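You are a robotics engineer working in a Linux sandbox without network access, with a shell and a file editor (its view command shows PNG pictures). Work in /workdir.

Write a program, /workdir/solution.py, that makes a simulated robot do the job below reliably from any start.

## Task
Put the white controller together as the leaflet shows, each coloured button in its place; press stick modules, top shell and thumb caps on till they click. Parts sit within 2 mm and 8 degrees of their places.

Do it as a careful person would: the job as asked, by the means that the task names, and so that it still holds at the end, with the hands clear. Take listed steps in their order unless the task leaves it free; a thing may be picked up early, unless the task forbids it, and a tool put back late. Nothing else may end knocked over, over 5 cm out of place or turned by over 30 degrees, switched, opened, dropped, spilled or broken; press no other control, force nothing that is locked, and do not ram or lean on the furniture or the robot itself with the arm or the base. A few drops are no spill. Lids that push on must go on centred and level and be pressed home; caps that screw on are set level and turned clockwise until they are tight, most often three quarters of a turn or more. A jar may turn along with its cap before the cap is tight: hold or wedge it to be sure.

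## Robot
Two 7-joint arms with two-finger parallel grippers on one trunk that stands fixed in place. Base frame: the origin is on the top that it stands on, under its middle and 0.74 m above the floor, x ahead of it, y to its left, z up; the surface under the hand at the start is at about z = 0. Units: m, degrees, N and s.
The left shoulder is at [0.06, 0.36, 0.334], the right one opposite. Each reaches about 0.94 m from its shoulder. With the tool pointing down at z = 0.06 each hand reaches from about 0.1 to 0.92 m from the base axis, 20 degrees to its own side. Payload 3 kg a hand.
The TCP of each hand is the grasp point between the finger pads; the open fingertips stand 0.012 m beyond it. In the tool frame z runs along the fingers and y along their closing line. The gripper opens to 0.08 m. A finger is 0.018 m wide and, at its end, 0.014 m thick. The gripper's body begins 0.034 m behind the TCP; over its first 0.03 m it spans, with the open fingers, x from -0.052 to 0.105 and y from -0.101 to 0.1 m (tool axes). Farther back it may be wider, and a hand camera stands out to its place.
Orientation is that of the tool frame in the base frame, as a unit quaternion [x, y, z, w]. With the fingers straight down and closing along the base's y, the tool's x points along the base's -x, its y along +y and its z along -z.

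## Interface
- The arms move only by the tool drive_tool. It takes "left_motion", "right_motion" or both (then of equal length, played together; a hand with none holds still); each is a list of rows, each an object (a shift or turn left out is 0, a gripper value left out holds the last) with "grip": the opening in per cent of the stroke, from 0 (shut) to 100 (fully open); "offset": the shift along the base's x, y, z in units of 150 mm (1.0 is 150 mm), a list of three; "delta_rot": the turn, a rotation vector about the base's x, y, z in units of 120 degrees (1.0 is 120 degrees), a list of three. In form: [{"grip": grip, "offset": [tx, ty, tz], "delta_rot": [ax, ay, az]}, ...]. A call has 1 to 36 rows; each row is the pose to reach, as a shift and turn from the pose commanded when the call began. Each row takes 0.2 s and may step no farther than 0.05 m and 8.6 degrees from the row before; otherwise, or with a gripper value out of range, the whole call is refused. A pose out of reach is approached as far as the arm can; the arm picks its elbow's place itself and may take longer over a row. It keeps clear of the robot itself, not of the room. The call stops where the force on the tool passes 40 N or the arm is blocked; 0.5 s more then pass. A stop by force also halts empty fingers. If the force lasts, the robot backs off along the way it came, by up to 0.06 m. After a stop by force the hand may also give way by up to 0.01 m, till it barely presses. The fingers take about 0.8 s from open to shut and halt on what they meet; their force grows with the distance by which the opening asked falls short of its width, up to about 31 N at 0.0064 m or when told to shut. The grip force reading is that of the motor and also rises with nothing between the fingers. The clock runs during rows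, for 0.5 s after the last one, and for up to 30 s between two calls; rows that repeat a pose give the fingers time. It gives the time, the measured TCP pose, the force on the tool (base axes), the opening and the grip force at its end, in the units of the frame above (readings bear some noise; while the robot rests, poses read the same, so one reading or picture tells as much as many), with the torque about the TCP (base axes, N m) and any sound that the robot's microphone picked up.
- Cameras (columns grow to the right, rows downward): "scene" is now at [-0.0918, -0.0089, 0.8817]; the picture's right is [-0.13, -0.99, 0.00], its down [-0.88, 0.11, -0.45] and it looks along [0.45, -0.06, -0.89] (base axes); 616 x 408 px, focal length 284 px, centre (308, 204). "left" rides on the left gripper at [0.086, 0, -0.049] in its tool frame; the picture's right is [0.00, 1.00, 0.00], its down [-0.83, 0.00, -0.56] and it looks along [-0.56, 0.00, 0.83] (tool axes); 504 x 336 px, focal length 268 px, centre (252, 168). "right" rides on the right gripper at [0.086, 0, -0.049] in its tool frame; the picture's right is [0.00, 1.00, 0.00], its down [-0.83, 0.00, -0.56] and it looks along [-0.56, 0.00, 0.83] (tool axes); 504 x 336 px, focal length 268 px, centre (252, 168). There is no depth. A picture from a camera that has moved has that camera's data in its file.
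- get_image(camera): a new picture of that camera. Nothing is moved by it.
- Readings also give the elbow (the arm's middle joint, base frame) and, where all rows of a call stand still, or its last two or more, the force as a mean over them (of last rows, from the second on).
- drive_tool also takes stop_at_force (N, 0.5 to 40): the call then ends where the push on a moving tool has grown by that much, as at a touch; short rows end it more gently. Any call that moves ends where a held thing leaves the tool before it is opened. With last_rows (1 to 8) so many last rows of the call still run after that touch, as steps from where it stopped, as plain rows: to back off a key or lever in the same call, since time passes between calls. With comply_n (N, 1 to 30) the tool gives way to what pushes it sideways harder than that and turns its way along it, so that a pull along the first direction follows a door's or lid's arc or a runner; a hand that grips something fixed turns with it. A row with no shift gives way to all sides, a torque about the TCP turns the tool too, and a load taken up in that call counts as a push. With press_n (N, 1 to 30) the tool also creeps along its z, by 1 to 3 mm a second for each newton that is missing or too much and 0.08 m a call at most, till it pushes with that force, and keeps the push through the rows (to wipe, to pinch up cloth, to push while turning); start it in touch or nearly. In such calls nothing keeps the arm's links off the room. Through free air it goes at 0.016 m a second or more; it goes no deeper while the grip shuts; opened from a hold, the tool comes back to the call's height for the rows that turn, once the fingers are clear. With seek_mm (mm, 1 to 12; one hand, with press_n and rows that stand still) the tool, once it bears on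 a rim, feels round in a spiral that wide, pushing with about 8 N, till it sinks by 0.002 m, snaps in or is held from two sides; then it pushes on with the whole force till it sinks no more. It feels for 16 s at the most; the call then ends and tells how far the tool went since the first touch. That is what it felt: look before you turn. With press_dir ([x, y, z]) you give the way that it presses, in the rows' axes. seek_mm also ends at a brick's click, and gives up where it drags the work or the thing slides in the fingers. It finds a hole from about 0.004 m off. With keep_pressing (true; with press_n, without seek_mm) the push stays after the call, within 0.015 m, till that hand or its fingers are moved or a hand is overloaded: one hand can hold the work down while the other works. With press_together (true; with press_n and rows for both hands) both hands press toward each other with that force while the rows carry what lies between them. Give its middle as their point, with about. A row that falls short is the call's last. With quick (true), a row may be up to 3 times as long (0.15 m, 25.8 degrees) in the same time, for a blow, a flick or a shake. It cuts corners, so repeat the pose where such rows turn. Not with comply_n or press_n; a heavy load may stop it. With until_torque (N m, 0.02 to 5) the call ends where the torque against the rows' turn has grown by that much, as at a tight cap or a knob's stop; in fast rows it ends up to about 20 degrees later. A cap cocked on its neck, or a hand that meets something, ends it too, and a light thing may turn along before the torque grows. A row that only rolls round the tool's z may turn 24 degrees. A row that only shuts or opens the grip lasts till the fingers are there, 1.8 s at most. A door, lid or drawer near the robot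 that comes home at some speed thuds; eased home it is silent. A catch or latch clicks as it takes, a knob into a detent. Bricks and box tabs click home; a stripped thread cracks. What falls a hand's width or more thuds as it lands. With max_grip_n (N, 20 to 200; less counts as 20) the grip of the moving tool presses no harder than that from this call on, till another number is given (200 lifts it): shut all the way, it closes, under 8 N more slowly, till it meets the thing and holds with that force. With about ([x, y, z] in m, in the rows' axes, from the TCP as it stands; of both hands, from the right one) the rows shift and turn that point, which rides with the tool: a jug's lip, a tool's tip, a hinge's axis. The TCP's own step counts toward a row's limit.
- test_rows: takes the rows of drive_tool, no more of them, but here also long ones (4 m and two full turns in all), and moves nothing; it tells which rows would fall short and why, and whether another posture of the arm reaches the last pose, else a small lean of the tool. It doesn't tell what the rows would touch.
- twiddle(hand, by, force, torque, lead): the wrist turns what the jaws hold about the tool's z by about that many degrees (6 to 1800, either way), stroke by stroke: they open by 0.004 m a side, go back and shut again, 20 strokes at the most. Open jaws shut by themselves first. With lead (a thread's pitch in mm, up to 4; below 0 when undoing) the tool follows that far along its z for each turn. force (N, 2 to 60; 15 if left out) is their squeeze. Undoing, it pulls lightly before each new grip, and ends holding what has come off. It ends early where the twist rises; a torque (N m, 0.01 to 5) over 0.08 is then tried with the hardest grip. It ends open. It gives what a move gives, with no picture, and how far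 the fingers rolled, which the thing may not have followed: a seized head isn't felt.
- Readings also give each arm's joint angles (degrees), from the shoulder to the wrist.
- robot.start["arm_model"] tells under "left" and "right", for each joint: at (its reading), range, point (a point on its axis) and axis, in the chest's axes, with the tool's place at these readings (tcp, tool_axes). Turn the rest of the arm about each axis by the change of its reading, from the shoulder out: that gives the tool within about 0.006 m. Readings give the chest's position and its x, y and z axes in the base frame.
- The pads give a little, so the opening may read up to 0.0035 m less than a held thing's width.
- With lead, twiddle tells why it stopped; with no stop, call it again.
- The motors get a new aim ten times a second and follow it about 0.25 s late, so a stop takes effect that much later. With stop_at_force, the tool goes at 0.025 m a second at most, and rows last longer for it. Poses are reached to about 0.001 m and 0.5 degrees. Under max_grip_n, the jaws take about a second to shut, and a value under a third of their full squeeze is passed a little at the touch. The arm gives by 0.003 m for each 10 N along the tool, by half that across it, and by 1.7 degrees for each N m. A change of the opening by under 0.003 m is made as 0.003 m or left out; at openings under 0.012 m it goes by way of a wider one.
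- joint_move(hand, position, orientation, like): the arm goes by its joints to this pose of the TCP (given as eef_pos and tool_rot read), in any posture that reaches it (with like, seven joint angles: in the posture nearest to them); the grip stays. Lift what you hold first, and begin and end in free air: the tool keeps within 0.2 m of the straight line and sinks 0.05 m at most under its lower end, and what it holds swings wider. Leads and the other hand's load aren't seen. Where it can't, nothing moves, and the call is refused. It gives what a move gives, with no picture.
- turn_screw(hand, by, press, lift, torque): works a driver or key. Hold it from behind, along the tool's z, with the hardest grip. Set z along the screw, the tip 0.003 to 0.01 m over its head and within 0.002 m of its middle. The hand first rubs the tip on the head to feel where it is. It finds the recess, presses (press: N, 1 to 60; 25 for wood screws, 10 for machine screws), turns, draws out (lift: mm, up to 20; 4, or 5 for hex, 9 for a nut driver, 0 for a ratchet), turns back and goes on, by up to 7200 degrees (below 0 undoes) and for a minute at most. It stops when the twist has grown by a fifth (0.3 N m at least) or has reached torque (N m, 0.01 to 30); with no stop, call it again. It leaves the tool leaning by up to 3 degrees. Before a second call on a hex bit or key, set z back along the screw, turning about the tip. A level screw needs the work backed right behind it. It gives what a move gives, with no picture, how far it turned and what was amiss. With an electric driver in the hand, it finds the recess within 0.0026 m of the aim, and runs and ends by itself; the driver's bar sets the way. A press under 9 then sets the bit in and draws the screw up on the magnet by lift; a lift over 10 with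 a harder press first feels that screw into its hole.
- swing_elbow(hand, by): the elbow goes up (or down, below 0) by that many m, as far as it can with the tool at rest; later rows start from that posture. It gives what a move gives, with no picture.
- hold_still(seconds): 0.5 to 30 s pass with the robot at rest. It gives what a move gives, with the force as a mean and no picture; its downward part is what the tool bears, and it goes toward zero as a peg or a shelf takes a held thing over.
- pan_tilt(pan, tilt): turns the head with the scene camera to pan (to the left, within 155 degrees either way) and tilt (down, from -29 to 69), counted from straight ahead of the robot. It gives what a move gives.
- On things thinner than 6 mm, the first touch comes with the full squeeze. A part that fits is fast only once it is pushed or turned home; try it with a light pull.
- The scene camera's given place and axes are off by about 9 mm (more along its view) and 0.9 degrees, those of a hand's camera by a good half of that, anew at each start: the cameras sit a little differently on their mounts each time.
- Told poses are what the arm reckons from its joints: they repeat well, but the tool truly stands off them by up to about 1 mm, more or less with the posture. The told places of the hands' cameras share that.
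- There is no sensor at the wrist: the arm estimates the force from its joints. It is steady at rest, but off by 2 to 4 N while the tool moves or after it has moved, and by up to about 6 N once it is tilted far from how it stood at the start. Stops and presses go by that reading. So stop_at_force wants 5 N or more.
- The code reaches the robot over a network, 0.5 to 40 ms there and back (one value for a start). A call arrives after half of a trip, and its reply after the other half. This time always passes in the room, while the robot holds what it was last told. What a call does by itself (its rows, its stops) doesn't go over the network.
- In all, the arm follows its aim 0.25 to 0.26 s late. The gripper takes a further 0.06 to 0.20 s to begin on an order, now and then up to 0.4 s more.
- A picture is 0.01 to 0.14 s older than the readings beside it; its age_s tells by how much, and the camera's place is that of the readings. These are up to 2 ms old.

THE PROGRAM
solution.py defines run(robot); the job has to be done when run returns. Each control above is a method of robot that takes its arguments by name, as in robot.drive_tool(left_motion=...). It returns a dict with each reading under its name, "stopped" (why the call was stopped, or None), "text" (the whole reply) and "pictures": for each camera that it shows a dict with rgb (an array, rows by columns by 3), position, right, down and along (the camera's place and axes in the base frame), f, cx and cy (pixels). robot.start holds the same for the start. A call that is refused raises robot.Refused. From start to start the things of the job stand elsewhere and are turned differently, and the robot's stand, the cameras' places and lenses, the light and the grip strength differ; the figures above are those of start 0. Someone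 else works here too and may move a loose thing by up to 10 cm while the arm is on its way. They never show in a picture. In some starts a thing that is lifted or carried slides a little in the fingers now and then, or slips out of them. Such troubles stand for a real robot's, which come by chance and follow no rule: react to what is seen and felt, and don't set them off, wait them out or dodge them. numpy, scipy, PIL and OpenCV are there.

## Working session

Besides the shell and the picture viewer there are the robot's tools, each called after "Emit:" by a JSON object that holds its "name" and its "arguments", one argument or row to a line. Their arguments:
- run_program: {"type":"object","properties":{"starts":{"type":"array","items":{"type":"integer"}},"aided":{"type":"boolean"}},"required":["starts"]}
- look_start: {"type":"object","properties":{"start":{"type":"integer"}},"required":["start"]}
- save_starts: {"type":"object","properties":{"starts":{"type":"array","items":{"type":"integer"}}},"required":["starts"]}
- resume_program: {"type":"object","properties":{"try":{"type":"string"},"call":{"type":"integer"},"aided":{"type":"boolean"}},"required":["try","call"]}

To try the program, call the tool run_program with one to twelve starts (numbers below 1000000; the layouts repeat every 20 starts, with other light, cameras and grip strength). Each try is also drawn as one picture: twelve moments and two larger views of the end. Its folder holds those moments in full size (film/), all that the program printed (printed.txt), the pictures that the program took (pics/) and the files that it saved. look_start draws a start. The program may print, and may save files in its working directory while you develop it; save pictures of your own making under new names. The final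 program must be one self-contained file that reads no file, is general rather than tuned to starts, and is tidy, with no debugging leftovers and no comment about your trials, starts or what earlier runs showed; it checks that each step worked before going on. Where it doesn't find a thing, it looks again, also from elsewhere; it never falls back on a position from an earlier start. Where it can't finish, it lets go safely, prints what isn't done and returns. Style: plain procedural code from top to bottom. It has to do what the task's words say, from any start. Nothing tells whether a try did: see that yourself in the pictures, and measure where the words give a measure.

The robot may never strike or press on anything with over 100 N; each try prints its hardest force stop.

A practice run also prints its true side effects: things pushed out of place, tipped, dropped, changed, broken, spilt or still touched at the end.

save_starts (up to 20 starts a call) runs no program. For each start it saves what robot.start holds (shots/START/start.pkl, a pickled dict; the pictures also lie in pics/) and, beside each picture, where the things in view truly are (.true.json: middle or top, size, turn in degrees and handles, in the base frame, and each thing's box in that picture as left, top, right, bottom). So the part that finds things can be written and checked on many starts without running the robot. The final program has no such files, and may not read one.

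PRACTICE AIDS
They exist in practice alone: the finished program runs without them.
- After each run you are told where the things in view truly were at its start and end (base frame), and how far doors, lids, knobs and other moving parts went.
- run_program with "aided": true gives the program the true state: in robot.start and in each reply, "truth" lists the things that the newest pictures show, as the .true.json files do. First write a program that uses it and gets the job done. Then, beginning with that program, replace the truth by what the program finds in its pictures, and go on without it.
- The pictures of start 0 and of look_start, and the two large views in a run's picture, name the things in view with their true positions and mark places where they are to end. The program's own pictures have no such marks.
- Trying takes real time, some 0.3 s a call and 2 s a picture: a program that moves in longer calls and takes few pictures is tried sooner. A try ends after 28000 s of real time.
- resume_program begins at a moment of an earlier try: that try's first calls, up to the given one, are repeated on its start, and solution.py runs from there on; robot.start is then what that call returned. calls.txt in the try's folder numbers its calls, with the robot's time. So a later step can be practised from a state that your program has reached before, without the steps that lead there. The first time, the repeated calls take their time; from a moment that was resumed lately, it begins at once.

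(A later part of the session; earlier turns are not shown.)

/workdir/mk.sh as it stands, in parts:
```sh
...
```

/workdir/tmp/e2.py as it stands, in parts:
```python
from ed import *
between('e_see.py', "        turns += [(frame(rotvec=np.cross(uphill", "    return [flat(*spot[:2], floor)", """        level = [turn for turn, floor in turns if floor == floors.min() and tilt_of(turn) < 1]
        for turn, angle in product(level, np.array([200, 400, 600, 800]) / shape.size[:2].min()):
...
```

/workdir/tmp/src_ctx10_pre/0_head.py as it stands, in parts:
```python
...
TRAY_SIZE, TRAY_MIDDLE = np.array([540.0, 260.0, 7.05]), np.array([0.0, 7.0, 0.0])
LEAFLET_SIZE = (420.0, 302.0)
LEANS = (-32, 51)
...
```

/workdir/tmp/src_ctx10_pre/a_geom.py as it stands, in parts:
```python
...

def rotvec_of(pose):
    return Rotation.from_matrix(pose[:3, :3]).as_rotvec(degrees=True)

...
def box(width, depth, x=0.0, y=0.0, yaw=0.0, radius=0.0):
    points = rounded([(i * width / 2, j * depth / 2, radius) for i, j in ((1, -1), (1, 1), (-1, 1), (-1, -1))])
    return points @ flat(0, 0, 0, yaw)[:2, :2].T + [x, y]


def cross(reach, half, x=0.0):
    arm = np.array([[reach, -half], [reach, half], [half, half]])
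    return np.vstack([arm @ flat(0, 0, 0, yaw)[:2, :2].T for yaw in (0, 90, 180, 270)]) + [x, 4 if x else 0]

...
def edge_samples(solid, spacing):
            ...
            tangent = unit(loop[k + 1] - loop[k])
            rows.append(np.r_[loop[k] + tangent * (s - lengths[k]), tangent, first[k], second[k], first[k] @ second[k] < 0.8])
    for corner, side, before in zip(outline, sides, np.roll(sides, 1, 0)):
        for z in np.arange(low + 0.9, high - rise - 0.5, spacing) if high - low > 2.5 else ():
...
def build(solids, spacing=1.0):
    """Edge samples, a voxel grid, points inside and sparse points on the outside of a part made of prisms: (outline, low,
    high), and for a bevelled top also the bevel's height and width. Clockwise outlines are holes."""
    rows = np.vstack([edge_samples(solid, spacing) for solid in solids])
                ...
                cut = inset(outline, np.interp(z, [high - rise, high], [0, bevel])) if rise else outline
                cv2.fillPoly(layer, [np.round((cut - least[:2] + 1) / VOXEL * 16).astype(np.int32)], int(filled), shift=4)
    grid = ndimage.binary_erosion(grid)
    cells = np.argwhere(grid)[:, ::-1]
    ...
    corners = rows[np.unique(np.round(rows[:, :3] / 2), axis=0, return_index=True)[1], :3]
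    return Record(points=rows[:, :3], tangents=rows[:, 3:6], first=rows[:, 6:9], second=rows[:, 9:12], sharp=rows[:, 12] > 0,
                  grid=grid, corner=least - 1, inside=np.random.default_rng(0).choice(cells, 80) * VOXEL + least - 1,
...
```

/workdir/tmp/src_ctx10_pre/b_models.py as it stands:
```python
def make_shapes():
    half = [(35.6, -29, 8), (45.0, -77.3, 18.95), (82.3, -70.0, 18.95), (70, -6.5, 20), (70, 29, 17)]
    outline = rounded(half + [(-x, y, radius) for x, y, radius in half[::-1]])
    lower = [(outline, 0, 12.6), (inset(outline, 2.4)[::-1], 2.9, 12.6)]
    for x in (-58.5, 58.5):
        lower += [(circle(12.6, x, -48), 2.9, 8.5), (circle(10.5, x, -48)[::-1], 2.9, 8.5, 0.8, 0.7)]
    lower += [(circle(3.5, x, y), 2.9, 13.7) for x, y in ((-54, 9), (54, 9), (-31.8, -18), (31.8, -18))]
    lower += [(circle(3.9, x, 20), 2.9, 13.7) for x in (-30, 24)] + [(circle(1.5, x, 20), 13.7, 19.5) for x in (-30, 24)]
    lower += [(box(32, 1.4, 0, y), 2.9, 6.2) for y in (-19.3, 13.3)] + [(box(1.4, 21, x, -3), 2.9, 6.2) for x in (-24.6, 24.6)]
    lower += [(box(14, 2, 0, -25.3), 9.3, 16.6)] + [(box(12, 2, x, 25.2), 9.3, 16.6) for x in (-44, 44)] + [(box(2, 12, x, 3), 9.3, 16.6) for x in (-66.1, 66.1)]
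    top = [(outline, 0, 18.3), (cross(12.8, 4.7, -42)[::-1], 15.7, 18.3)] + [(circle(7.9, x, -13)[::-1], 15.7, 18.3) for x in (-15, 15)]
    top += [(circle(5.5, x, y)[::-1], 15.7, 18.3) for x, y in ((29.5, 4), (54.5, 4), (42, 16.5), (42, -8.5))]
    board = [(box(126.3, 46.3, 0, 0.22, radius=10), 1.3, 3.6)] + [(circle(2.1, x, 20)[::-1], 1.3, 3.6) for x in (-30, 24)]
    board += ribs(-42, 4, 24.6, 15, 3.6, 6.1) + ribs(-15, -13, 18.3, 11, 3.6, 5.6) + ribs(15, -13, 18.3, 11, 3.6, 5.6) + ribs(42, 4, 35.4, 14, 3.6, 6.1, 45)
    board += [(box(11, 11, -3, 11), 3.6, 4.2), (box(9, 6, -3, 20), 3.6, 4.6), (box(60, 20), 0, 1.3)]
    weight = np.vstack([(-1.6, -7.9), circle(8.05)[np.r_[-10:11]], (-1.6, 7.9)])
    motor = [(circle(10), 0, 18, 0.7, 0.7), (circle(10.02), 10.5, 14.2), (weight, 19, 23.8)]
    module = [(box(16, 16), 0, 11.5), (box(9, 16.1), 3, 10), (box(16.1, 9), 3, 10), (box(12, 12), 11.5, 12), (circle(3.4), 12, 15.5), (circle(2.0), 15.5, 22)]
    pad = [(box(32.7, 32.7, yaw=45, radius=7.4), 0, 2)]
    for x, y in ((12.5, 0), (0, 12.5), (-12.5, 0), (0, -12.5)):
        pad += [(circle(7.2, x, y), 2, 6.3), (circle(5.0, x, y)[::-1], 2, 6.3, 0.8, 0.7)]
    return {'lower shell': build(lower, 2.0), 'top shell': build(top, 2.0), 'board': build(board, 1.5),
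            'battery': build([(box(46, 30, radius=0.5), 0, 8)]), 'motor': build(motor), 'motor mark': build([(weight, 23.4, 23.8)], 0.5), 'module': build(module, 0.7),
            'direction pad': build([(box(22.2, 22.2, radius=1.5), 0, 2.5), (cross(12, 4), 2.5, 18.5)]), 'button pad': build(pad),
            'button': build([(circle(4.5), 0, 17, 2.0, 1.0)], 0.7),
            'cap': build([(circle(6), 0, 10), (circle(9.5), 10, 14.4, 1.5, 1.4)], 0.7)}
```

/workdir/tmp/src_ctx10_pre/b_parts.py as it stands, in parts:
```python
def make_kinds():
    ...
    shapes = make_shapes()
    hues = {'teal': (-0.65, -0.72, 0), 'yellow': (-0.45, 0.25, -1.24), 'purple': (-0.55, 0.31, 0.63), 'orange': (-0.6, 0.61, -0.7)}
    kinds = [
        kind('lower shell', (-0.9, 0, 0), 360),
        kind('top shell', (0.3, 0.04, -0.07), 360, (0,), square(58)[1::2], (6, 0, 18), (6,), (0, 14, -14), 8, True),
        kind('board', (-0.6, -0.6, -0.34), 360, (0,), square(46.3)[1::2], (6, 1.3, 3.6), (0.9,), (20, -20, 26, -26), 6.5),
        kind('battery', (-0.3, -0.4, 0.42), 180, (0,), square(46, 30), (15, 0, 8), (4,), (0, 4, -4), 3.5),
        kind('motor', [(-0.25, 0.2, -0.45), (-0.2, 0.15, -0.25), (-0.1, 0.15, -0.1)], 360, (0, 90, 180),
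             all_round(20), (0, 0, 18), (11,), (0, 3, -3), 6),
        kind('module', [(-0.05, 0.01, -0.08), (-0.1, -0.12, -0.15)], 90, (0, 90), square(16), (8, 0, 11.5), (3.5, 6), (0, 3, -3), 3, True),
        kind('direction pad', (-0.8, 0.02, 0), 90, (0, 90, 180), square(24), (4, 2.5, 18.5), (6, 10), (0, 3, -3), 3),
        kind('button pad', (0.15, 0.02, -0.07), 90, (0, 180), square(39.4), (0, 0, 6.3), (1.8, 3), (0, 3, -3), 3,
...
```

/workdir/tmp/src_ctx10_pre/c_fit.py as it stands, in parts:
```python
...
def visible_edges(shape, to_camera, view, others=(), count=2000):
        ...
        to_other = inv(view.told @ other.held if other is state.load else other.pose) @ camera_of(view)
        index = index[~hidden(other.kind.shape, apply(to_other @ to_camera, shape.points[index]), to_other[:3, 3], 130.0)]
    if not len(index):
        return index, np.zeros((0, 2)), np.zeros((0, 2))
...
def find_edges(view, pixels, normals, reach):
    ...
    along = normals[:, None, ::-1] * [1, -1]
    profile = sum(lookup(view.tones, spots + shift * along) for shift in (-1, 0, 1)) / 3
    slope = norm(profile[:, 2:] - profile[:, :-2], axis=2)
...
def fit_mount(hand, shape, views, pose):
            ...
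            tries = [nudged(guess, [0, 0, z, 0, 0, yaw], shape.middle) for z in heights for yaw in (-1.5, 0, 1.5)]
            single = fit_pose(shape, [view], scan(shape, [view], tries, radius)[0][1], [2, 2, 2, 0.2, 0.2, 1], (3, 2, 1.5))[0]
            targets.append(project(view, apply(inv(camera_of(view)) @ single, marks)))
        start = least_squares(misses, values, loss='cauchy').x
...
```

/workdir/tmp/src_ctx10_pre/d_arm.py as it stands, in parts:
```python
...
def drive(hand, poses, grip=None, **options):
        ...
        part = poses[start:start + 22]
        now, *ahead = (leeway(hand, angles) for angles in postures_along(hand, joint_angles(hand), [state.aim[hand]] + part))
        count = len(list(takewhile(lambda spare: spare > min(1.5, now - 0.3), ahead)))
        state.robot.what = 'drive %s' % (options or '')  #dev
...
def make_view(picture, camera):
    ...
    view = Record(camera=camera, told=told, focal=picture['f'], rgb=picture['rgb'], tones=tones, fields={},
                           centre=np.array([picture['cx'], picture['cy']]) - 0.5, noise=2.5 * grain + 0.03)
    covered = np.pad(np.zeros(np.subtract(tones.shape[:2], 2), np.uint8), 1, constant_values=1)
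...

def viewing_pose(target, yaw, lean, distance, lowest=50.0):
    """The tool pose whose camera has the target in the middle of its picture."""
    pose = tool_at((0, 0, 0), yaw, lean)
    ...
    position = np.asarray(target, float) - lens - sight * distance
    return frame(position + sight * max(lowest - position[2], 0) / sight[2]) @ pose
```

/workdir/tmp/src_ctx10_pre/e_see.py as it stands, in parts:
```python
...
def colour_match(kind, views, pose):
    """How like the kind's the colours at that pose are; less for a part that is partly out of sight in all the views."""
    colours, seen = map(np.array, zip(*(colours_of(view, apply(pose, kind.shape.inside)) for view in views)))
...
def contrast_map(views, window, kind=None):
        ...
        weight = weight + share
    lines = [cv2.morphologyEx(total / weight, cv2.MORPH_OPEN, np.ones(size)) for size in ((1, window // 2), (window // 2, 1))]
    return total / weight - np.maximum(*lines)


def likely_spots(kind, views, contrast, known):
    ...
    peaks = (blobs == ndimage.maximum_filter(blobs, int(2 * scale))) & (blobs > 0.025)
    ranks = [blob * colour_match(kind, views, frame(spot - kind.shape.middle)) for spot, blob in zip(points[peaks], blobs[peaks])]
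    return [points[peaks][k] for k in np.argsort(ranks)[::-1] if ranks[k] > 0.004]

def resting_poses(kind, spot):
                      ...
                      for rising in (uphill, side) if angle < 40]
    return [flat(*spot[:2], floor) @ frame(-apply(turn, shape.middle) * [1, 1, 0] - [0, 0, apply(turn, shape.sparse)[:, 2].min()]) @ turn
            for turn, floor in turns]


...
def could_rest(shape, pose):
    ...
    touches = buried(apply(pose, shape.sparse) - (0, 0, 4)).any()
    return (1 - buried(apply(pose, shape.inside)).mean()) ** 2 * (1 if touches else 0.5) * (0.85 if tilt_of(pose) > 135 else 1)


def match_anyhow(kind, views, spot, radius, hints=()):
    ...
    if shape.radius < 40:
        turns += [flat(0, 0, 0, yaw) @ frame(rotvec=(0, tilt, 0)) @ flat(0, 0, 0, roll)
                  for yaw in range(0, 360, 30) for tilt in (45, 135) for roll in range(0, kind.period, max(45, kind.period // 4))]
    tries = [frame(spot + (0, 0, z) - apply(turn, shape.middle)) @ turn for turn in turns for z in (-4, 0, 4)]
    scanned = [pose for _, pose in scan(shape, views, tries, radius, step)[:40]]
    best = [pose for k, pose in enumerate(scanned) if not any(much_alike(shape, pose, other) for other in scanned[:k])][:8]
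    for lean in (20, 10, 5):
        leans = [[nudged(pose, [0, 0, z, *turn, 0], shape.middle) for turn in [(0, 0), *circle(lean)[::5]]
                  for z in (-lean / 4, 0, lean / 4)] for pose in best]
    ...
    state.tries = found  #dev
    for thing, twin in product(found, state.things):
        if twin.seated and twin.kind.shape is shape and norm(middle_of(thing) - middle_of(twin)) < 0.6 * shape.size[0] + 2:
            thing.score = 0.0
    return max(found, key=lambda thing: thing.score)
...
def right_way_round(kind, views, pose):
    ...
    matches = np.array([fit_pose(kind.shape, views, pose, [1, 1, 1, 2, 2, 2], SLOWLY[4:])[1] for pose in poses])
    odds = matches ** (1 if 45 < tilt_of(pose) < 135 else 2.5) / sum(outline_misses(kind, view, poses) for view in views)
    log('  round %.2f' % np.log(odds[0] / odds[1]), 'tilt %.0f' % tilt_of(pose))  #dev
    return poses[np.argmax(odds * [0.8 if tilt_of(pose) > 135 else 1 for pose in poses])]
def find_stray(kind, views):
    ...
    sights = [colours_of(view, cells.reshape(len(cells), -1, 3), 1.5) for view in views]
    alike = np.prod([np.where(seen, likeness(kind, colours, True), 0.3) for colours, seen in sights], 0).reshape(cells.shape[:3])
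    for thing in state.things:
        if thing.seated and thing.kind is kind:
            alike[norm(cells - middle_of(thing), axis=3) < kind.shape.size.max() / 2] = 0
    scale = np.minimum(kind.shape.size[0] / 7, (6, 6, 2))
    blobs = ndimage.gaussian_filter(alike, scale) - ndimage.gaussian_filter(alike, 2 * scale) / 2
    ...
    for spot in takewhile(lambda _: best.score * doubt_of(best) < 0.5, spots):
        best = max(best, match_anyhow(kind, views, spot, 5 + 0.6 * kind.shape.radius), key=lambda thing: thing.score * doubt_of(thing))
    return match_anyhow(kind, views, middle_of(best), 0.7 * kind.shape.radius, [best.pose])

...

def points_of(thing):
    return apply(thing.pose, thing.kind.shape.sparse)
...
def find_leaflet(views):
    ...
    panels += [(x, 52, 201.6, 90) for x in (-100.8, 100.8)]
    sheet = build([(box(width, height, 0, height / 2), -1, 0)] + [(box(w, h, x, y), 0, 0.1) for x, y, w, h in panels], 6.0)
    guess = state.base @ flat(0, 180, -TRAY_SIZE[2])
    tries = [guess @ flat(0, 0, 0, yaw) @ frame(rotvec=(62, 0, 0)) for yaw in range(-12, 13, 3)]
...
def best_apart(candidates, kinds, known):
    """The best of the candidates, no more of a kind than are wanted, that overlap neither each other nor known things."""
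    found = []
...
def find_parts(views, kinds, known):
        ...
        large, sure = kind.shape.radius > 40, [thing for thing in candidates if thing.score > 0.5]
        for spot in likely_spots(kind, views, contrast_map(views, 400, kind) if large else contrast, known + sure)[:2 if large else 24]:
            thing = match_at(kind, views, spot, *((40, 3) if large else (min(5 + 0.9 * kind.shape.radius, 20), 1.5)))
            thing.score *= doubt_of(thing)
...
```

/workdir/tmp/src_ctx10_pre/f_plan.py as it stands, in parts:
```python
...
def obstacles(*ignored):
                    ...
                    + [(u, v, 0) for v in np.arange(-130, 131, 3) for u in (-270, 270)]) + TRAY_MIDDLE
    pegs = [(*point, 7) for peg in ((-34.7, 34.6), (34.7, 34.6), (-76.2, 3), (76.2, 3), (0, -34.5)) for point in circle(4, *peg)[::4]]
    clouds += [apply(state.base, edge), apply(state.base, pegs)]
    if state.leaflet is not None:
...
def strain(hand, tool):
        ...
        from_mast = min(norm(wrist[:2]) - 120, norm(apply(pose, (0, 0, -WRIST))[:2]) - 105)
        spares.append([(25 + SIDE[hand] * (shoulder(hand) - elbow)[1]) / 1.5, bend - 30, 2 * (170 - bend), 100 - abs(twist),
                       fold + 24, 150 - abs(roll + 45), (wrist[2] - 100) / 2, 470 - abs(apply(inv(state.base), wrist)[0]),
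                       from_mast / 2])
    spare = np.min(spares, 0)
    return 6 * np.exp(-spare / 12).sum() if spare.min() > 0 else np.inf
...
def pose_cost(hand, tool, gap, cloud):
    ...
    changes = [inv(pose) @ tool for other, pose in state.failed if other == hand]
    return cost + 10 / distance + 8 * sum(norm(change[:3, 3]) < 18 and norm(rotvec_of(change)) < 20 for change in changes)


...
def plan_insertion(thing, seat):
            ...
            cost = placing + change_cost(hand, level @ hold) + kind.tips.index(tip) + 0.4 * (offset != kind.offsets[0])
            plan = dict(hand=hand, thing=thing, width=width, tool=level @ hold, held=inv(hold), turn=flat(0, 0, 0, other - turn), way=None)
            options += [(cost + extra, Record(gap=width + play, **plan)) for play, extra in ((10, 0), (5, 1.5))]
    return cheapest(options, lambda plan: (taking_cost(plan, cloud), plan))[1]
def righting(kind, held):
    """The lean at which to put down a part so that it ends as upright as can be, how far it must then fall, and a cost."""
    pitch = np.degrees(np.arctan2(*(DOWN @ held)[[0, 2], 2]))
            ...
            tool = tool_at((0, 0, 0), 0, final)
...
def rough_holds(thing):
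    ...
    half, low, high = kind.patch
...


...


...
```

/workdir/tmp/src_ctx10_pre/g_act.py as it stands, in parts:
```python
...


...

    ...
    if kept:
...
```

```bash
cd /workdir; cat > tmp/e1.py <<'EOF'
from ed import *
f='0_head.py'
s=open('src/'+f).read()
open('src/'+f,'w').write('''"""Assemble the controller as its leaflet shows.

The hand cameras find each part by fitting its shape to the edges in their pictures. One part after the other is taken,
stood upright if it lies, put in its seat and checked there. Lengths are in mm, angles in degrees, and poses are 4 x 4
matrices in the robot's base frame.
"""
'''+s)

f='a_geom.py'
sub(f,'''            rows.append(np.r_[loop[k] + tangent * (s - lengths[k]), tangent, first[k], second[k], first[k] @ second[k] < 0.8])
''','''            point = loop[k] + tangent * (s - lengths[k])
            rows.append(np.r_[point, tangent, first[k], second[k], first[k] @ second[k] < 0.8])
''')
sub(f,'''    """Edge samples, a voxel grid, points inside and sparse points on the outside of a part made of prisms: (outline, low,
    high), and for a bevelled top also the bevel's height and width. Clockwise outlines are holes."""''',
'''    """Edge samples, a voxel grid, points inside and sparse points on the outside of a part made of prisms: (outline,
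    low, high), and for a bevelled top also the bevel's height and width. Clockwise outlines are holes."""''')
sub(f,'''                cv2.fillPoly(layer, [np.round((cut - least[:2] + 1) / VOXEL * 16).astype(np.int32)], int(filled), shift=4)
''','''                sixteenths = np.round((cut - least[:2] + 1) / VOXEL * 16).astype(np.int32)
                cv2.fillPoly(layer, [sixteenths], int(filled), shift=4)
''')
between(f,'    return Record(points=rows[:, :3]',None,'''    inside = np.random.default_rng(0).choice(cells, 80) * VOXEL + least - 1
    return Record(points=rows[:, :3], tangents=rows[:, 3:6], first=rows[:, 6:9], second=rows[:, 9:12],
                  sharp=rows[:, 12] > 0, grid=grid, corner=least - 1, inside=inside, sparse=np.vstack([corners, tops]),
                  middle=(least + most) / 2, size=most - least, radius=norm((most - least)[:2]) / 2)
''')

open('src/b_models.py','w').write('''def make_shapes():
    half = [(35.6, -29, 8), (45.0, -77.3, 18.95), (82.3, -70.0, 18.95), (70, -6.5, 20), (70, 29, 17)]
    outline = rounded(half + [(-x, y, radius) for x, y, radius in half[::-1]])

    lower = [(outline, 0, 12.6), (inset(outline, 2.4)[::-1], 2.9, 12.6)]
    for x in (-58.5, 58.5):
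        lower += [(circle(12.6, x, -48), 2.9, 8.5), (circle(10.5, x, -48)[::-1], 2.9, 8.5, 0.8, 0.7)]
    lower += [(circle(3.5, x, y), 2.9, 13.7) for x, y in ((-54, 9), (54, 9), (-31.8, -18), (31.8, -18))]
    lower += [(circle(3.9, x, 20), 2.9, 13.7) for x in (-30, 24)]
    lower += [(circle(1.5, x, 20), 13.7, 19.5) for x in (-30, 24)]
    lower += [(box(32, 1.4, 0, y), 2.9, 6.2) for y in (-19.3, 13.3)]
    lower += [(box(1.4, 21, x, -3), 2.9, 6.2) for x in (-24.6, 24.6)]
    lower += [(box(14, 2, 0, -25.3), 9.3, 16.6)]
    lower += [(box(12, 2, x, 25.2), 9.3, 16.6) for x in (-44, 44)]
    lower += [(box(2, 12, x, 3), 9.3, 16.6) for x in (-66.1, 66.1)]

    top = [(outline, 0, 18.3), (cross(12.8, 4.7, -42, 4)[::-1], 15.7, 18.3)]
    top += [(circle(7.9, x, -13)[::-1], 15.7, 18.3) for x in (-15, 15)]
    top += [(circle(5.5, x, y)[::-1], 15.7, 18.3) for x, y in ((29.5, 4), (54.5, 4), (42, 16.5), (42, -8.5))]

    board = [(box(126.3, 46.3, 0, 0.22, radius=10), 1.3, 3.6)]
    board += [(circle(2.1, x, 20)[::-1], 1.3, 3.6) for x in (-30, 24)]
    board += ribs(-42, 4, 24.6, 15, 3.6, 6.1) + ribs(-15, -13, 18.3, 11, 3.6, 5.6)
    board += ribs(15, -13, 18.3, 11, 3.6, 5.6) + ribs(42, 4, 35.4, 14, 3.6, 6.1, 45)
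    board += [(box(11, 11, -3, 11), 3.6, 4.2), (box(9, 6, -3, 20), 3.6, 4.6), (box(60, 20), 0, 1.3)]

    weight = np.vstack([(-1.6, -7.9), circle(8.05)[np.r_[-10:11]], (-1.6, 7.9)])
    motor = [(circle(10), 0, 18, 0.7, 0.7), (circle(10.02), 10.5, 14.2), (weight, 19, 23.8)]
    module = [(box(16, 16), 0, 11.5), (box(9, 16.1), 3, 10), (box(16.1, 9), 3, 10), (box(12, 12), 11.5, 12),
              (circle(3.4), 12, 15.5), (circle(2.0), 15.5, 22)]
    pad = [(box(32.7, 32.7, yaw=45, radius=7.4), 0, 2)]
    for x, y in ((12.5, 0), (0, 12.5), (-12.5, 0), (0, -12.5)):
        pad += [(circle(7.2, x, y), 2, 6.3), (circle(5.0, x, y)[::-1], 2, 6.3, 0.8, 0.7)]

    return {'lower shell': build(lower, 2.0),
            'top shell': build(top, 2.0),
            'board': build(board, 1.5),
            'battery': build([(box(46, 30, radius=0.5), 0, 8)]),
            'motor': build(motor),
            'motor mark': build([(weight, 23.4, 23.8)], 0.5),
            'module': build(module, 0.7),
            'direction pad': build([(box(22.2, 22.2, radius=1.5), 0, 2.5), (cross(12, 4), 2.5, 18.5)]),
            'button pad': build(pad),
            'button': build([(circle(4.5), 0, 17, 2.0, 1.0)], 0.7),
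            'cap': build([(circle(6), 0, 10), (circle(9.5), 10, 14.4, 1.5, 1.4)], 0.7)}
''')
f='a_geom.py'
sub(f,"def cross(reach, half, x=0.0):","def cross(reach, half, x=0.0, y=0.0):")
sub(f,"+ [x, 4 if x else 0]","+ [x, y]")

f='b_parts.py'
sub(f,"""'purple': (-0.55, 0.31, 0.63), 'orange'""","""'purple': (-0.55, 0.31, 0.63),
            'orange'""")
sub(f,"""square(46.3)[1::2], (6, 1.3, 3.6), (0.9,), (20""","""square(46.3)[1::2], (6, 1.3, 3.6), (0.9,),
             (20""")
sub(f,"""square(16), (8, 0, 11.5), (3.5, 6),""","""square(16), (8, 0, 11.5),
             (3.5, 6),""")

f='c_fit.py'
sub(f,'''        index = index[~hidden(other.kind.shape, apply(to_other @ to_camera, shape.points[index]), to_other[:3, 3], 130.0)]
''','''        points = apply(to_other @ to_camera, shape.points[index])
        index = index[~hidden(other.kind.shape, points, to_other[:3, 3], 130.0)]
''')
sub(f,'''            single = fit_pose(shape, [view], scan(shape, [view], tries, radius)[0][1], [2, 2, 2, 0.2, 0.2, 1], (3, 2, 1.5))[0]
''','''            rough = scan(shape, [view], tries, radius)[0][1]
            single = fit_pose(shape, [view], rough, [2, 2, 2, 0.2, 0.2, 1], (3, 2, 1.5))[0]
''')

f='d_arm.py'
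sub(f,'''        now, *ahead = (leeway(hand, angles) for angles in postures_along(hand, joint_angles(hand), [state.aim[hand]] + part))
''','''        postures = postures_along(hand, joint_angles(hand), [state.aim[hand]] + part)
        now, *ahead = (leeway(hand, angles) for angles in postures)
''')
sub(f,'''                           centre=np.array([picture['cx']''','''                  centre=np.array([picture['cx']''')

f='e_see.py'
sub(f,'''"""How like the kind's the colours at that pose are; less for a part that is partly out of sight in all the views."""''',
 '''"""How like the kind's the colours at that pose are; less for a part that no view shows whole."""''')
sub(f,'''    lines = [cv2.morphologyEx(total / weight, cv2.MORPH_OPEN, np.ones(size)) for size in ((1, window // 2), (window // 2, 1))]
''','''    lines = [cv2.morphologyEx(total / weight, cv2.MORPH_OPEN, np.ones(size))
             for size in ((1, window // 2), (window // 2, 1))]
''')
sub(f,'''    ranks = [blob * colour_match(kind, views, frame(spot - kind.shape.middle)) for spot, blob in zip(points[peaks], blobs[peaks])]
''','''    ranks = blobs[peaks] * [colour_match(kind, views, frame(spot - kind.shape.middle)) for spot in points[peaks]]
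''')
sub(f,'''    return [flat(*spot[:2], floor) @ frame(-apply(turn, shape.middle) * [1, 1, 0] - [0, 0, apply(turn, shape.sparse)[:, 2].min()]) @ turn
            for turn, floor in turns]
''','''    return [flat(*(spot - apply(turn, shape.middle))[:2], floor - lowest(turn, shape.sparse)) @ turn
            for turn, floor in turns]
''')
sub(f,'''    return (1 - buried(apply(pose, shape.inside)).mean()) ** 2 * (1 if touches else 0.5) * (0.85 if tilt_of(pose) > 135 else 1)
''','''    clear = 1 - buried(apply(pose, shape.inside)).mean()
    return clear ** 2 * (1 if touches else 0.5) * (0.85 if tilt_of(pose) > 135 else 1)
''')
sub(f,'''        turns += [flat(0, 0, 0, yaw) @ frame(rotvec=(0, tilt, 0)) @ flat(0, 0, 0, roll)
                  for yaw in range(0, 360, 30) for tilt in (45, 135) for roll in range(0, kind.period, max(45, kind.period // 4))]
''','''        rolls = range(0, kind.period, max(45, kind.period // 4))
        turns += [flat(0, 0, 0, yaw) @ frame(rotvec=(0, tilt, 0)) @ flat(0, 0, 0, roll)
                  for yaw, tilt, roll in product(range(0, 360, 30), (45, 135), rolls)]
''')
sub(f,'''    best = [pose for k, pose in enumerate(scanned) if not any(much_alike(shape, pose, other) for other in scanned[:k])][:8]
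''','''    best = [pose for k, pose in enumerate(scanned)
            if not any(much_alike(shape, pose, other) for other in scanned[:k])][:8]
''')
sub(f,'''    for thing, twin in product(found, state.things):
        if twin.seated and twin.kind.shape is shape and norm(middle_of(thing) - middle_of(twin)) < 0.6 * shape.size[0] + 2:
''','''    for thing, twin in product(found, seated_things()):
        if twin.kind.shape is shape and norm(middle_of(thing) - middle_of(twin)) < 0.6 * shape.size[0] + 2:
''')
sub(f,'''    odds = matches ** (1 if 45 < tilt_of(pose) < 135 else 2.5) / sum(outline_misses(kind, view, poses) for view in views)
''','''    misses = sum(outline_misses(kind, view, poses) for view in views)
    odds = matches ** (1 if 45 < tilt_of(pose) < 135 else 2.5) / misses
''')
sub(f,'''    alike = np.prod([np.where(seen, likeness(kind, colours, True), 0.3) for colours, seen in sights], 0).reshape(cells.shape[:3])
    for thing in state.things:
        if thing.seated and thing.kind is kind:
''','''    alike = np.prod([np.where(seen, likeness(kind, colours, True), 0.3) for colours, seen in sights], 0)
    alike = alike.reshape(cells.shape[:3])
    for thing in seated_things():
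        if thing.kind is kind:
''')
sub(f,'''        best = max(best, match_anyhow(kind, views, spot, 5 + 0.6 * kind.shape.radius), key=lambda thing: thing.score * doubt_of(thing))
''','''        found = match_anyhow(kind, views, spot, 5 + 0.6 * kind.shape.radius)
        best = max(best, found, key=lambda thing: thing.score * doubt_of(thing))
''')
sub(f,'''    sheet = build([(box(width, height, 0, height / 2), -1, 0)] + [(box(w, h, x, y), 0, 0.1) for x, y, w, h in panels], 6.0)
''','''    frames = [(box(w, h, x, y), 0, 0.1) for x, y, w, h in panels]
    sheet = build([(box(width, height, 0, height / 2), -1, 0)] + frames, 6.0)
''')
sub(f,'''"""The best of the candidates, no more of a kind than are wanted, that overlap neither each other nor known things."""''',
 '''"""The best candidates, no more of a kind than are wanted, that overlap neither each other nor known things."""''')
sub(f,'''        for spot in likely_spots(kind, views, contrast_map(views, 400, kind) if large else contrast, known + sure)[:2 if large else 24]:
''','''        spots = likely_spots(kind, views, contrast_map(views, 400, kind) if large else contrast, known + sure)
        for spot in spots[:2 if large else 24]:
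''')
sub(f,'''def points_of(thing):''','''def seated_things():
    return [thing for thing in state.things if thing.seated]


def points_of(thing):''')
sub('a_geom.py','''def rotvec_of(pose):''','''def lowest(pose, points):
    return apply(pose, points)[:, 2].min()


def rotvec_of(pose):''')
sub('d_arm.py','''def viewing_pose(target, yaw, lean, distance, lowest=50.0):
    """The tool pose whose camera has the target in the middle of its picture."""''','''def viewing_pose(target, yaw, lean, distance):
    """The tool pose, 50 mm high at least, whose camera has the target in the middle of its picture."""''')
sub('d_arm.py','max(lowest - position[2], 0)','max(50 - position[2], 0)')

f='f_plan.py'
sub(f,'''    pegs = [(*point, 7) for peg in ((-34.7, 34.6), (34.7, 34.6), (-76.2, 3), (76.2, 3), (0, -34.5)) for point in circle(4, *peg)[::4]]
''','''    pegs = [(*point, 7) for peg in TRAY_PEGS for point in circle(4, *peg)[::4]]
''')
sub('0_head.py','''LEAFLET_SIZE =''','''TRAY_PEGS = ((-34.7, 34.6), (34.7, 34.6), (-76.2, 3), (76.2, 3), (0, -34.5))
LEAFLET_SIZE =''')
between(f,"        spares.append([(25 + SIDE","    spare = np.min",'''        from_wall = 25 + SIDE[hand] * (shoulder(hand) - elbow)[1]
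        from_ends = 470 - abs(apply(inv(state.base), wrist)[0])
        spares.append([from_wall / 1.5, from_ends, from_mast / 2, (wrist[2] - 100) / 2, bend - 30, 2 * (170 - bend),
                       100 - abs(twist), fold + 24, 150 - abs(roll + 45)])
''')
sub(f,'''    return cost + 10 / distance + 8 * sum(norm(change[:3, 3]) < 18 and norm(rotvec_of(change)) < 20 for change in changes)
''','''    failures = sum(norm(change[:3, 3]) < 18 and norm(rotvec_of(change)) < 20 for change in changes)
    return cost + 10 / distance + 8 * failures
''')
sub(f,'''held=inv(hold), turn=flat(0, 0, 0, other - turn), way=None)''','''held=inv(hold),
                        turn=flat(0, 0, 0, other - turn), way=None)''')
sub(f,'''"""The lean at which to put down a part so that it ends as upright as can be, how far it must then fall, and a cost."""''',
 '''"""A cost, the lean at which to put a part down so that it ends as upright as can be, and how far it must fall."""''')
sub(f,'''max(0, apply(tool @ held, kind.shape.sparse)[:, 2].min() - apply(tool, corners_of(hand_blocks(0)))[:, 2].min() + 0.8)''',
 '''max(0, lowest(tool @ held, kind.shape.sparse) - lowest(tool, corners_of(hand_blocks(0))) + 0.8)''')
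sub(f,'''    patch = np.array([(x, 0, z) for x in np.linspace(-half, half, 1 + min(int(half), 6)) for z in np.linspace(low, high, 12)])
''','''    patch = np.array(list(product(np.linspace(-half, half, 1 + min(int(half), 6)), [0], np.linspace(low, high, 12))))
    leans, lifts = (-32, -22, -11, 0, 13, 26, 39, 51), (1.2, 3, 5.5, 8.8, 11.5)
''')
sub(f,'''product((-32, -22, -11, 0, 13, 26, 39, 51), range(-14, 15, 2), (1.2, 3, 5.5, 8.8, 11.5))''','product(leans, range(-14, 15, 2), lifts)')
sub(f,'''            cost += min(pose_cost(other, tool_at(spot + (0, 0, 18), heading((tool @ held)[:3, 2]) + flip, lean), gap + 15, cloud)
''','''            lies = heading((tool @ held)[:3, 2])
            cost += min(pose_cost(other, tool_at(spot + (0, 0, 18), lies + flip, lean), gap + 15, cloud)
''')
between(f,"            options += [(cost + arms[key] + extra, Record(","    return cheapest(options, finish)[1]\n\n\ndef finger_behind",
'''            plan = dict(hand=hand, thing=thing, width=width, tool=tool, held=held, turn=None, way=None)
            options += [(cost + arms[key] + extra, Record(gap=width + play, **plan), key)
                        for play, extra in ((10, 0), (5, 1.5)) if arms[key]]
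''')
between(f,"            options += [(cost + extra + change_cost(hand, tool), Record(","                        for hand in SIDE if strain",
'''            plan = dict(thing=thing, gap=70, tool=tool, way=way, on_top=not behind)
            options += [(cost + extra + change_cost(hand, tool), Record(hand=hand, **plan))
''')
sub(f,'''    return sorted(things, key=lambda thing: norm(middle_of(thing) - seat_pose(seat)[:3, 3]) * (thing is not state.inspected))
''','''    place = seat_pose(seat)[:3, 3]
    return sorted(things, key=lambda thing: norm(middle_of(thing) - place) * (thing is not state.inspected))
''')
sub(f,'''        for other, ignored in [(other, [other]) for other in neighbours] + [(other, neighbours) for other in neighbours]:
            plan = plan_move(thing, *ignored) and plan_move(other)
''','''        for alone, other in product((True, False), neighbours):
            plan = plan_move(thing, *[other] if alone else neighbours) and plan_move(other)
''')

f='g_act.py'
sub(f,'''    clear = not leg or glide(hand, way[1:leg + 1], grip) and (swing(hand, way[leg + 1]) or not state.reading.get('stopped'))
''','''    clear = not leg or glide(hand, way[1:leg + 1], grip)
    if leg and clear:
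        clear = swing(hand, way[leg + 1]) or not state.reading.get('stopped')
''')
sub(f,'''"""Measure where the assembly is, looking for it within the radius. Gives its outer shell's pose as seen, or None."""''',
 '''"""Measure where the assembly is, looking within the radius. Gives its outer shell's pose as seen, or None."""''')
sub(f,'''    tries = [nudged(shell.pose, [0, 0, z, 0, 0, yaw]) for z in (-0.7, 0.7) for yaw in np.linspace(-1, 1, 11) * radius / 3]
''','''    yaws = np.linspace(-1, 1, 11) * radius / 3
    tries = [nudged(shell.pose, [0, 0, z, 0, 0, yaw]) for z in (-0.7, 0.7) for yaw in yaws]
''')
sub(f,'''    fits = [fit_seated(shell, views, start, [1.5, 1.5, 1, 0, 0, 1]) for start in [shell.pose] + [pose for _, pose in guesses]]
''','''    starts = [shell.pose] + [pose for _, pose in guesses]
    fits = [fit_seated(shell, views, start, [1.5, 1.5, 1, 0, 0, 1]) for start in starts]
''')
sub(f,'''    seated = [thing for thing in state.things if thing.seated]
    shell =''','''    seated = seated_things()
    shell =''')
sub(f,"[seat.kind for seat in open_seats()], [thing for thing in state.things if thing.seated]","[seat.kind for seat in open_seats()], seated_things()")
sub(f,'''        if norm(miss[:2]) < tolerance and abs(miss[2]) < 0.8 or not shift(hand, *np.clip(miss * share, -2, 2), stop_at_force=8):
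''','''        there = norm(miss[:2]) < tolerance and abs(miss[2]) < 0.8
        if there or not shift(hand, *np.clip(miss * share, -2, 2), stop_at_force=8):
''')
sub(f,'''"""Bring the open fingers down beside the part, beside a thin one until they touch the floor. True if they are there."""''',
 '''"""Bring the open fingers down beside the part, by a thin one until they touch the floor. True if they are there."""''')
between(f,"            thing.match, thing.shown = max((fit_held(views, flat(x, 0)","            if thing.match > 0.35",
'''            fits = [fit_held(views, flat(x, 0) @ thing.held, [1, 0.5, 0.1, 0.3, 0.3, 1], (4, 3, 2, 1.5))
                    for x in (0, -1.5, 1.5)]
            thing.match, thing.shown = max(fits, key=lambda fit: fit[0])
'''+''.join(l for l in open('src/g_act.py').read().split("            thing.match, thing.shown = max((fit_held(views, flat(x, 0)")[1].split("            if thing.match > 0.35")[0].splitlines(True) if l.rstrip().endswith('#dev')))
sub(f,'''    starts = [nudged(thing.shown, [x, 0, z, 0, pitch, 0]) for x, z, pitch in product((-3, 0, 3), (0, 3, 6), (-12, 0, 12))]
''','''    slides = product((-3, 0, 3), (0, 3, 6), (-12, 0, 12))
    starts = [nudged(thing.shown, [x, 0, z, 0, pitch, 0]) for x, z, pitch in slides]
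''')
sub(f,'''        points = apply(state.aim[hand], np.vstack([apply(thing.held, thing.kind.shape.sparse), corners_of(hand_blocks(0))]))
''','''        in_tool = np.vstack([apply(thing.held, thing.kind.shape.sparse), corners_of(hand_blocks(0))])
        points = apply(state.aim[hand], in_tool)
''')
sub(f,'''"""Look at the part in its seat and note its pose. Gives that pose in the seat's frame, or None if it is not seen."""''',
 '''"""Look at the part in its seat and note its pose. Gives that in the seat's frame, or None if it is not seen."""''')
sub(f,'''"""True if the parts that lie loose and open to view still show in their seats; the seats of others count as open."""''',
 '''"""True if the parts that lie loose and open to view still show in their seats; any other's seat counts as open."""''')
sub(f,'''    lowest = apply(pose, corners_of(blocks_with_load(opening(hand))))[:, 2].min()
    return frame((0, 0, max(0, height - lowest))) @ pose
''','''    return frame((0, 0, max(0, height - lowest(pose, corners_of(blocks_with_load(opening(hand))))))) @ pose
''')
sub(f,"apply(plan.tool, corners_of(hand_blocks(plan.gap)))[:, 2].min(), points_of","lowest(plan.tool, corners_of(hand_blocks(plan.gap))), points_of")
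sub('h_job.py',"    state.base = flat(340, 0, 7, -90)\n","    state.base = flat(340, 0, 7, -90)  # the middle of the search, until the lower shell is found\n")
EOF
PYTHONPATH=. python tmp/e1.py && for f in src/*.py; do awk -v f=$f 'length>120 && $0 !~ /#dev$/ {print f":"NR":"$0}' $f; done; grep -n "lowest" src/*.py | cut -c1-160; diff -r tmp/src_ctx10_pre src | grep -c '#dev'
```

```text
src/a_geom.py:19:def lowest(pose, points):
src/e_see.py:133:    return [flat(*(spot - apply(turn, shape.middle))[:2], floor - lowest(turn, shape.sparse)) @ turn
src/f_plan.py:162:            fall = max(0, lowest(tool @ held, kind.shape.sparse) - lowest(tool, corners_of(hand_blocks(0))) + 0.8)
src/f_plan.py:255:    """The lowest place from which a fingertip of that length and half width can push the points along x without
src/g_act.py:4:    return frame((0, 0, max(0, height - lowest(pose, corners_of(blocks_with_load(opening(hand))))))) @ pose
src/g_act.py:147:    tips, heights = lowest(plan.tool, corners_of(hand_blocks(plan.gap))), points_of(thing)[:, 2]
0
```

```bash
cd /workdir; cat > lint.py <<'EOF'
import ast,builtins,sys,symtable,re
src=open('solution.py').read()
top=symtable.symtable(src,'s','exec')
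glob={s.get_name() for s in top.get_symbols() if s.is_assigned() or s.is_imported() or s.is_namespace()}
used=set()
def walk(t):
    for s in t.get_symbols():
        n=s.get_name()
        if s.is_global() and s.is_referenced():
            used.add(n)
            if n not in glob and not hasattr(builtins,n): print('undefined',n,'in',t.get_name())
        if t.get_type()=='function' and s.is_local() and n in glob: print('shadows',n,'in',t.get_name())
        if t.get_type()=='function' and s.is_local() and not s.is_referenced() and n!='_' and not n.startswith('.') and not any(n in [x.get_name() for x in c.get_symbols()] for c in t.get_children()): print('unused local',n,'in',t.get_name())
    for c in t.get_children(): walk(c)
walk(top)
print('unused globals',glob-used-{'run'})
attrs=set(re.findall(r'state\.(\w+)',src)); print(sorted(attrs))
print('max len',max(map(len,src.splitlines())),'lines',len(src.splitlines()))
EOF
./mk.sh final; python lint.py; cp solution.py tmp/new_final.py; (for f in tmp/src_ctx10_pre/[0a-y]_*.py; do cat $f; echo; echo; done) | grep -v '#dev$' > tmp/old_final.py
cd tmp; python - <<'EOF'
import numpy as np, old_final as o, new_final as n
a,b=o.make_kinds(),n.make_kinds()
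for k in a:
    for f in ('points','grid','inside','sparse','first','tangents','sharp'):
        assert np.array_equal(getattr(a[k].shape,f),getattr(b[k].shape,f)),(k,f)
for m in (o,n): m.state.base=m.flat(340,0,7,-90)
for k in a:
    for spot in ([300,10,16.],[465,10,12.]):
        p,q=o.resting_poses(a[k],np.array(spot)),n.resting_poses(b[k],np.array(spot))
        assert np.allclose(p,q),k
rng=np.random.default_rng(0)
for i in range(200):
    t=o.tool_at(rng.uniform([150,-400,20],[600,400,200]),rng.uniform(0,360),rng.uniform(-30,50))
    for h in o.SIDE: assert np.isclose(o.strain(h,t),n.strain(h,t))
print('same')
EOF
```

```text
unused local width in box
unused local depth in box
unused local radius in box
unused local arm in cross
unused local x in ribs
unused local y in ribs
unused local span in ribs
unused local length in ribs
unused local low in ribs
unused local high in ribs
unused local yaw in ribs
unused local spacing in build
unused local width in square
unused local depth in square
unused local width in all_round
shadows shift in genexpr
unused local pixels in scan
unused local guess in fit_mount
unused local aim in rows_for
unused local colours in likeness
unused local shade in likeness
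unused local doubt in likeness
unused local heights in trust_in
unused local views in likely_spots
unused local step in resting_poses
unused local angle in resting_poses
unused local lean in match_anyhow
unused local views in with_true_turn
unused local reach in outline_misses
unused local guess in find_leaflet
unused local ignored in obstacles
unused local foot in plan_put_down
unused local askew in plan_put_down
unused local cost in plan_push
unused local extra in plan_push
unused local height in ways_to
unused local cost in travel
unused local x in survey
unused local y in survey
unused local rows in survey
unused local target in close_views
unused local thing in cover_of
unused local yaws in follow_assembly
unused local views in grasp
unused local distance in calibrate
unused local distance in read_leaflet
unused globals set()
['aim', 'arms', 'base', 'clicked', 'failed', 'hand', 'inspected', 'kinds', 'leaflet', 'load', 'misses', 'mount', 'reading', 'refuted', 'robot', 'seats', 'things', 'white']
max len 120 lines 1906
same
```

```bash
cd /workdir; python - <<'EOF'
from ed import *
sub('c_fit.py',"sum(lookup(view.tones, spots + shift * along) for shift in (-1, 0, 1)) / 3","sum(lookup(view.tones, spots + aside * along) for aside in (-1, 0, 1)) / 3")
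EOF
./mk.sh
```

```text
(no output)
```

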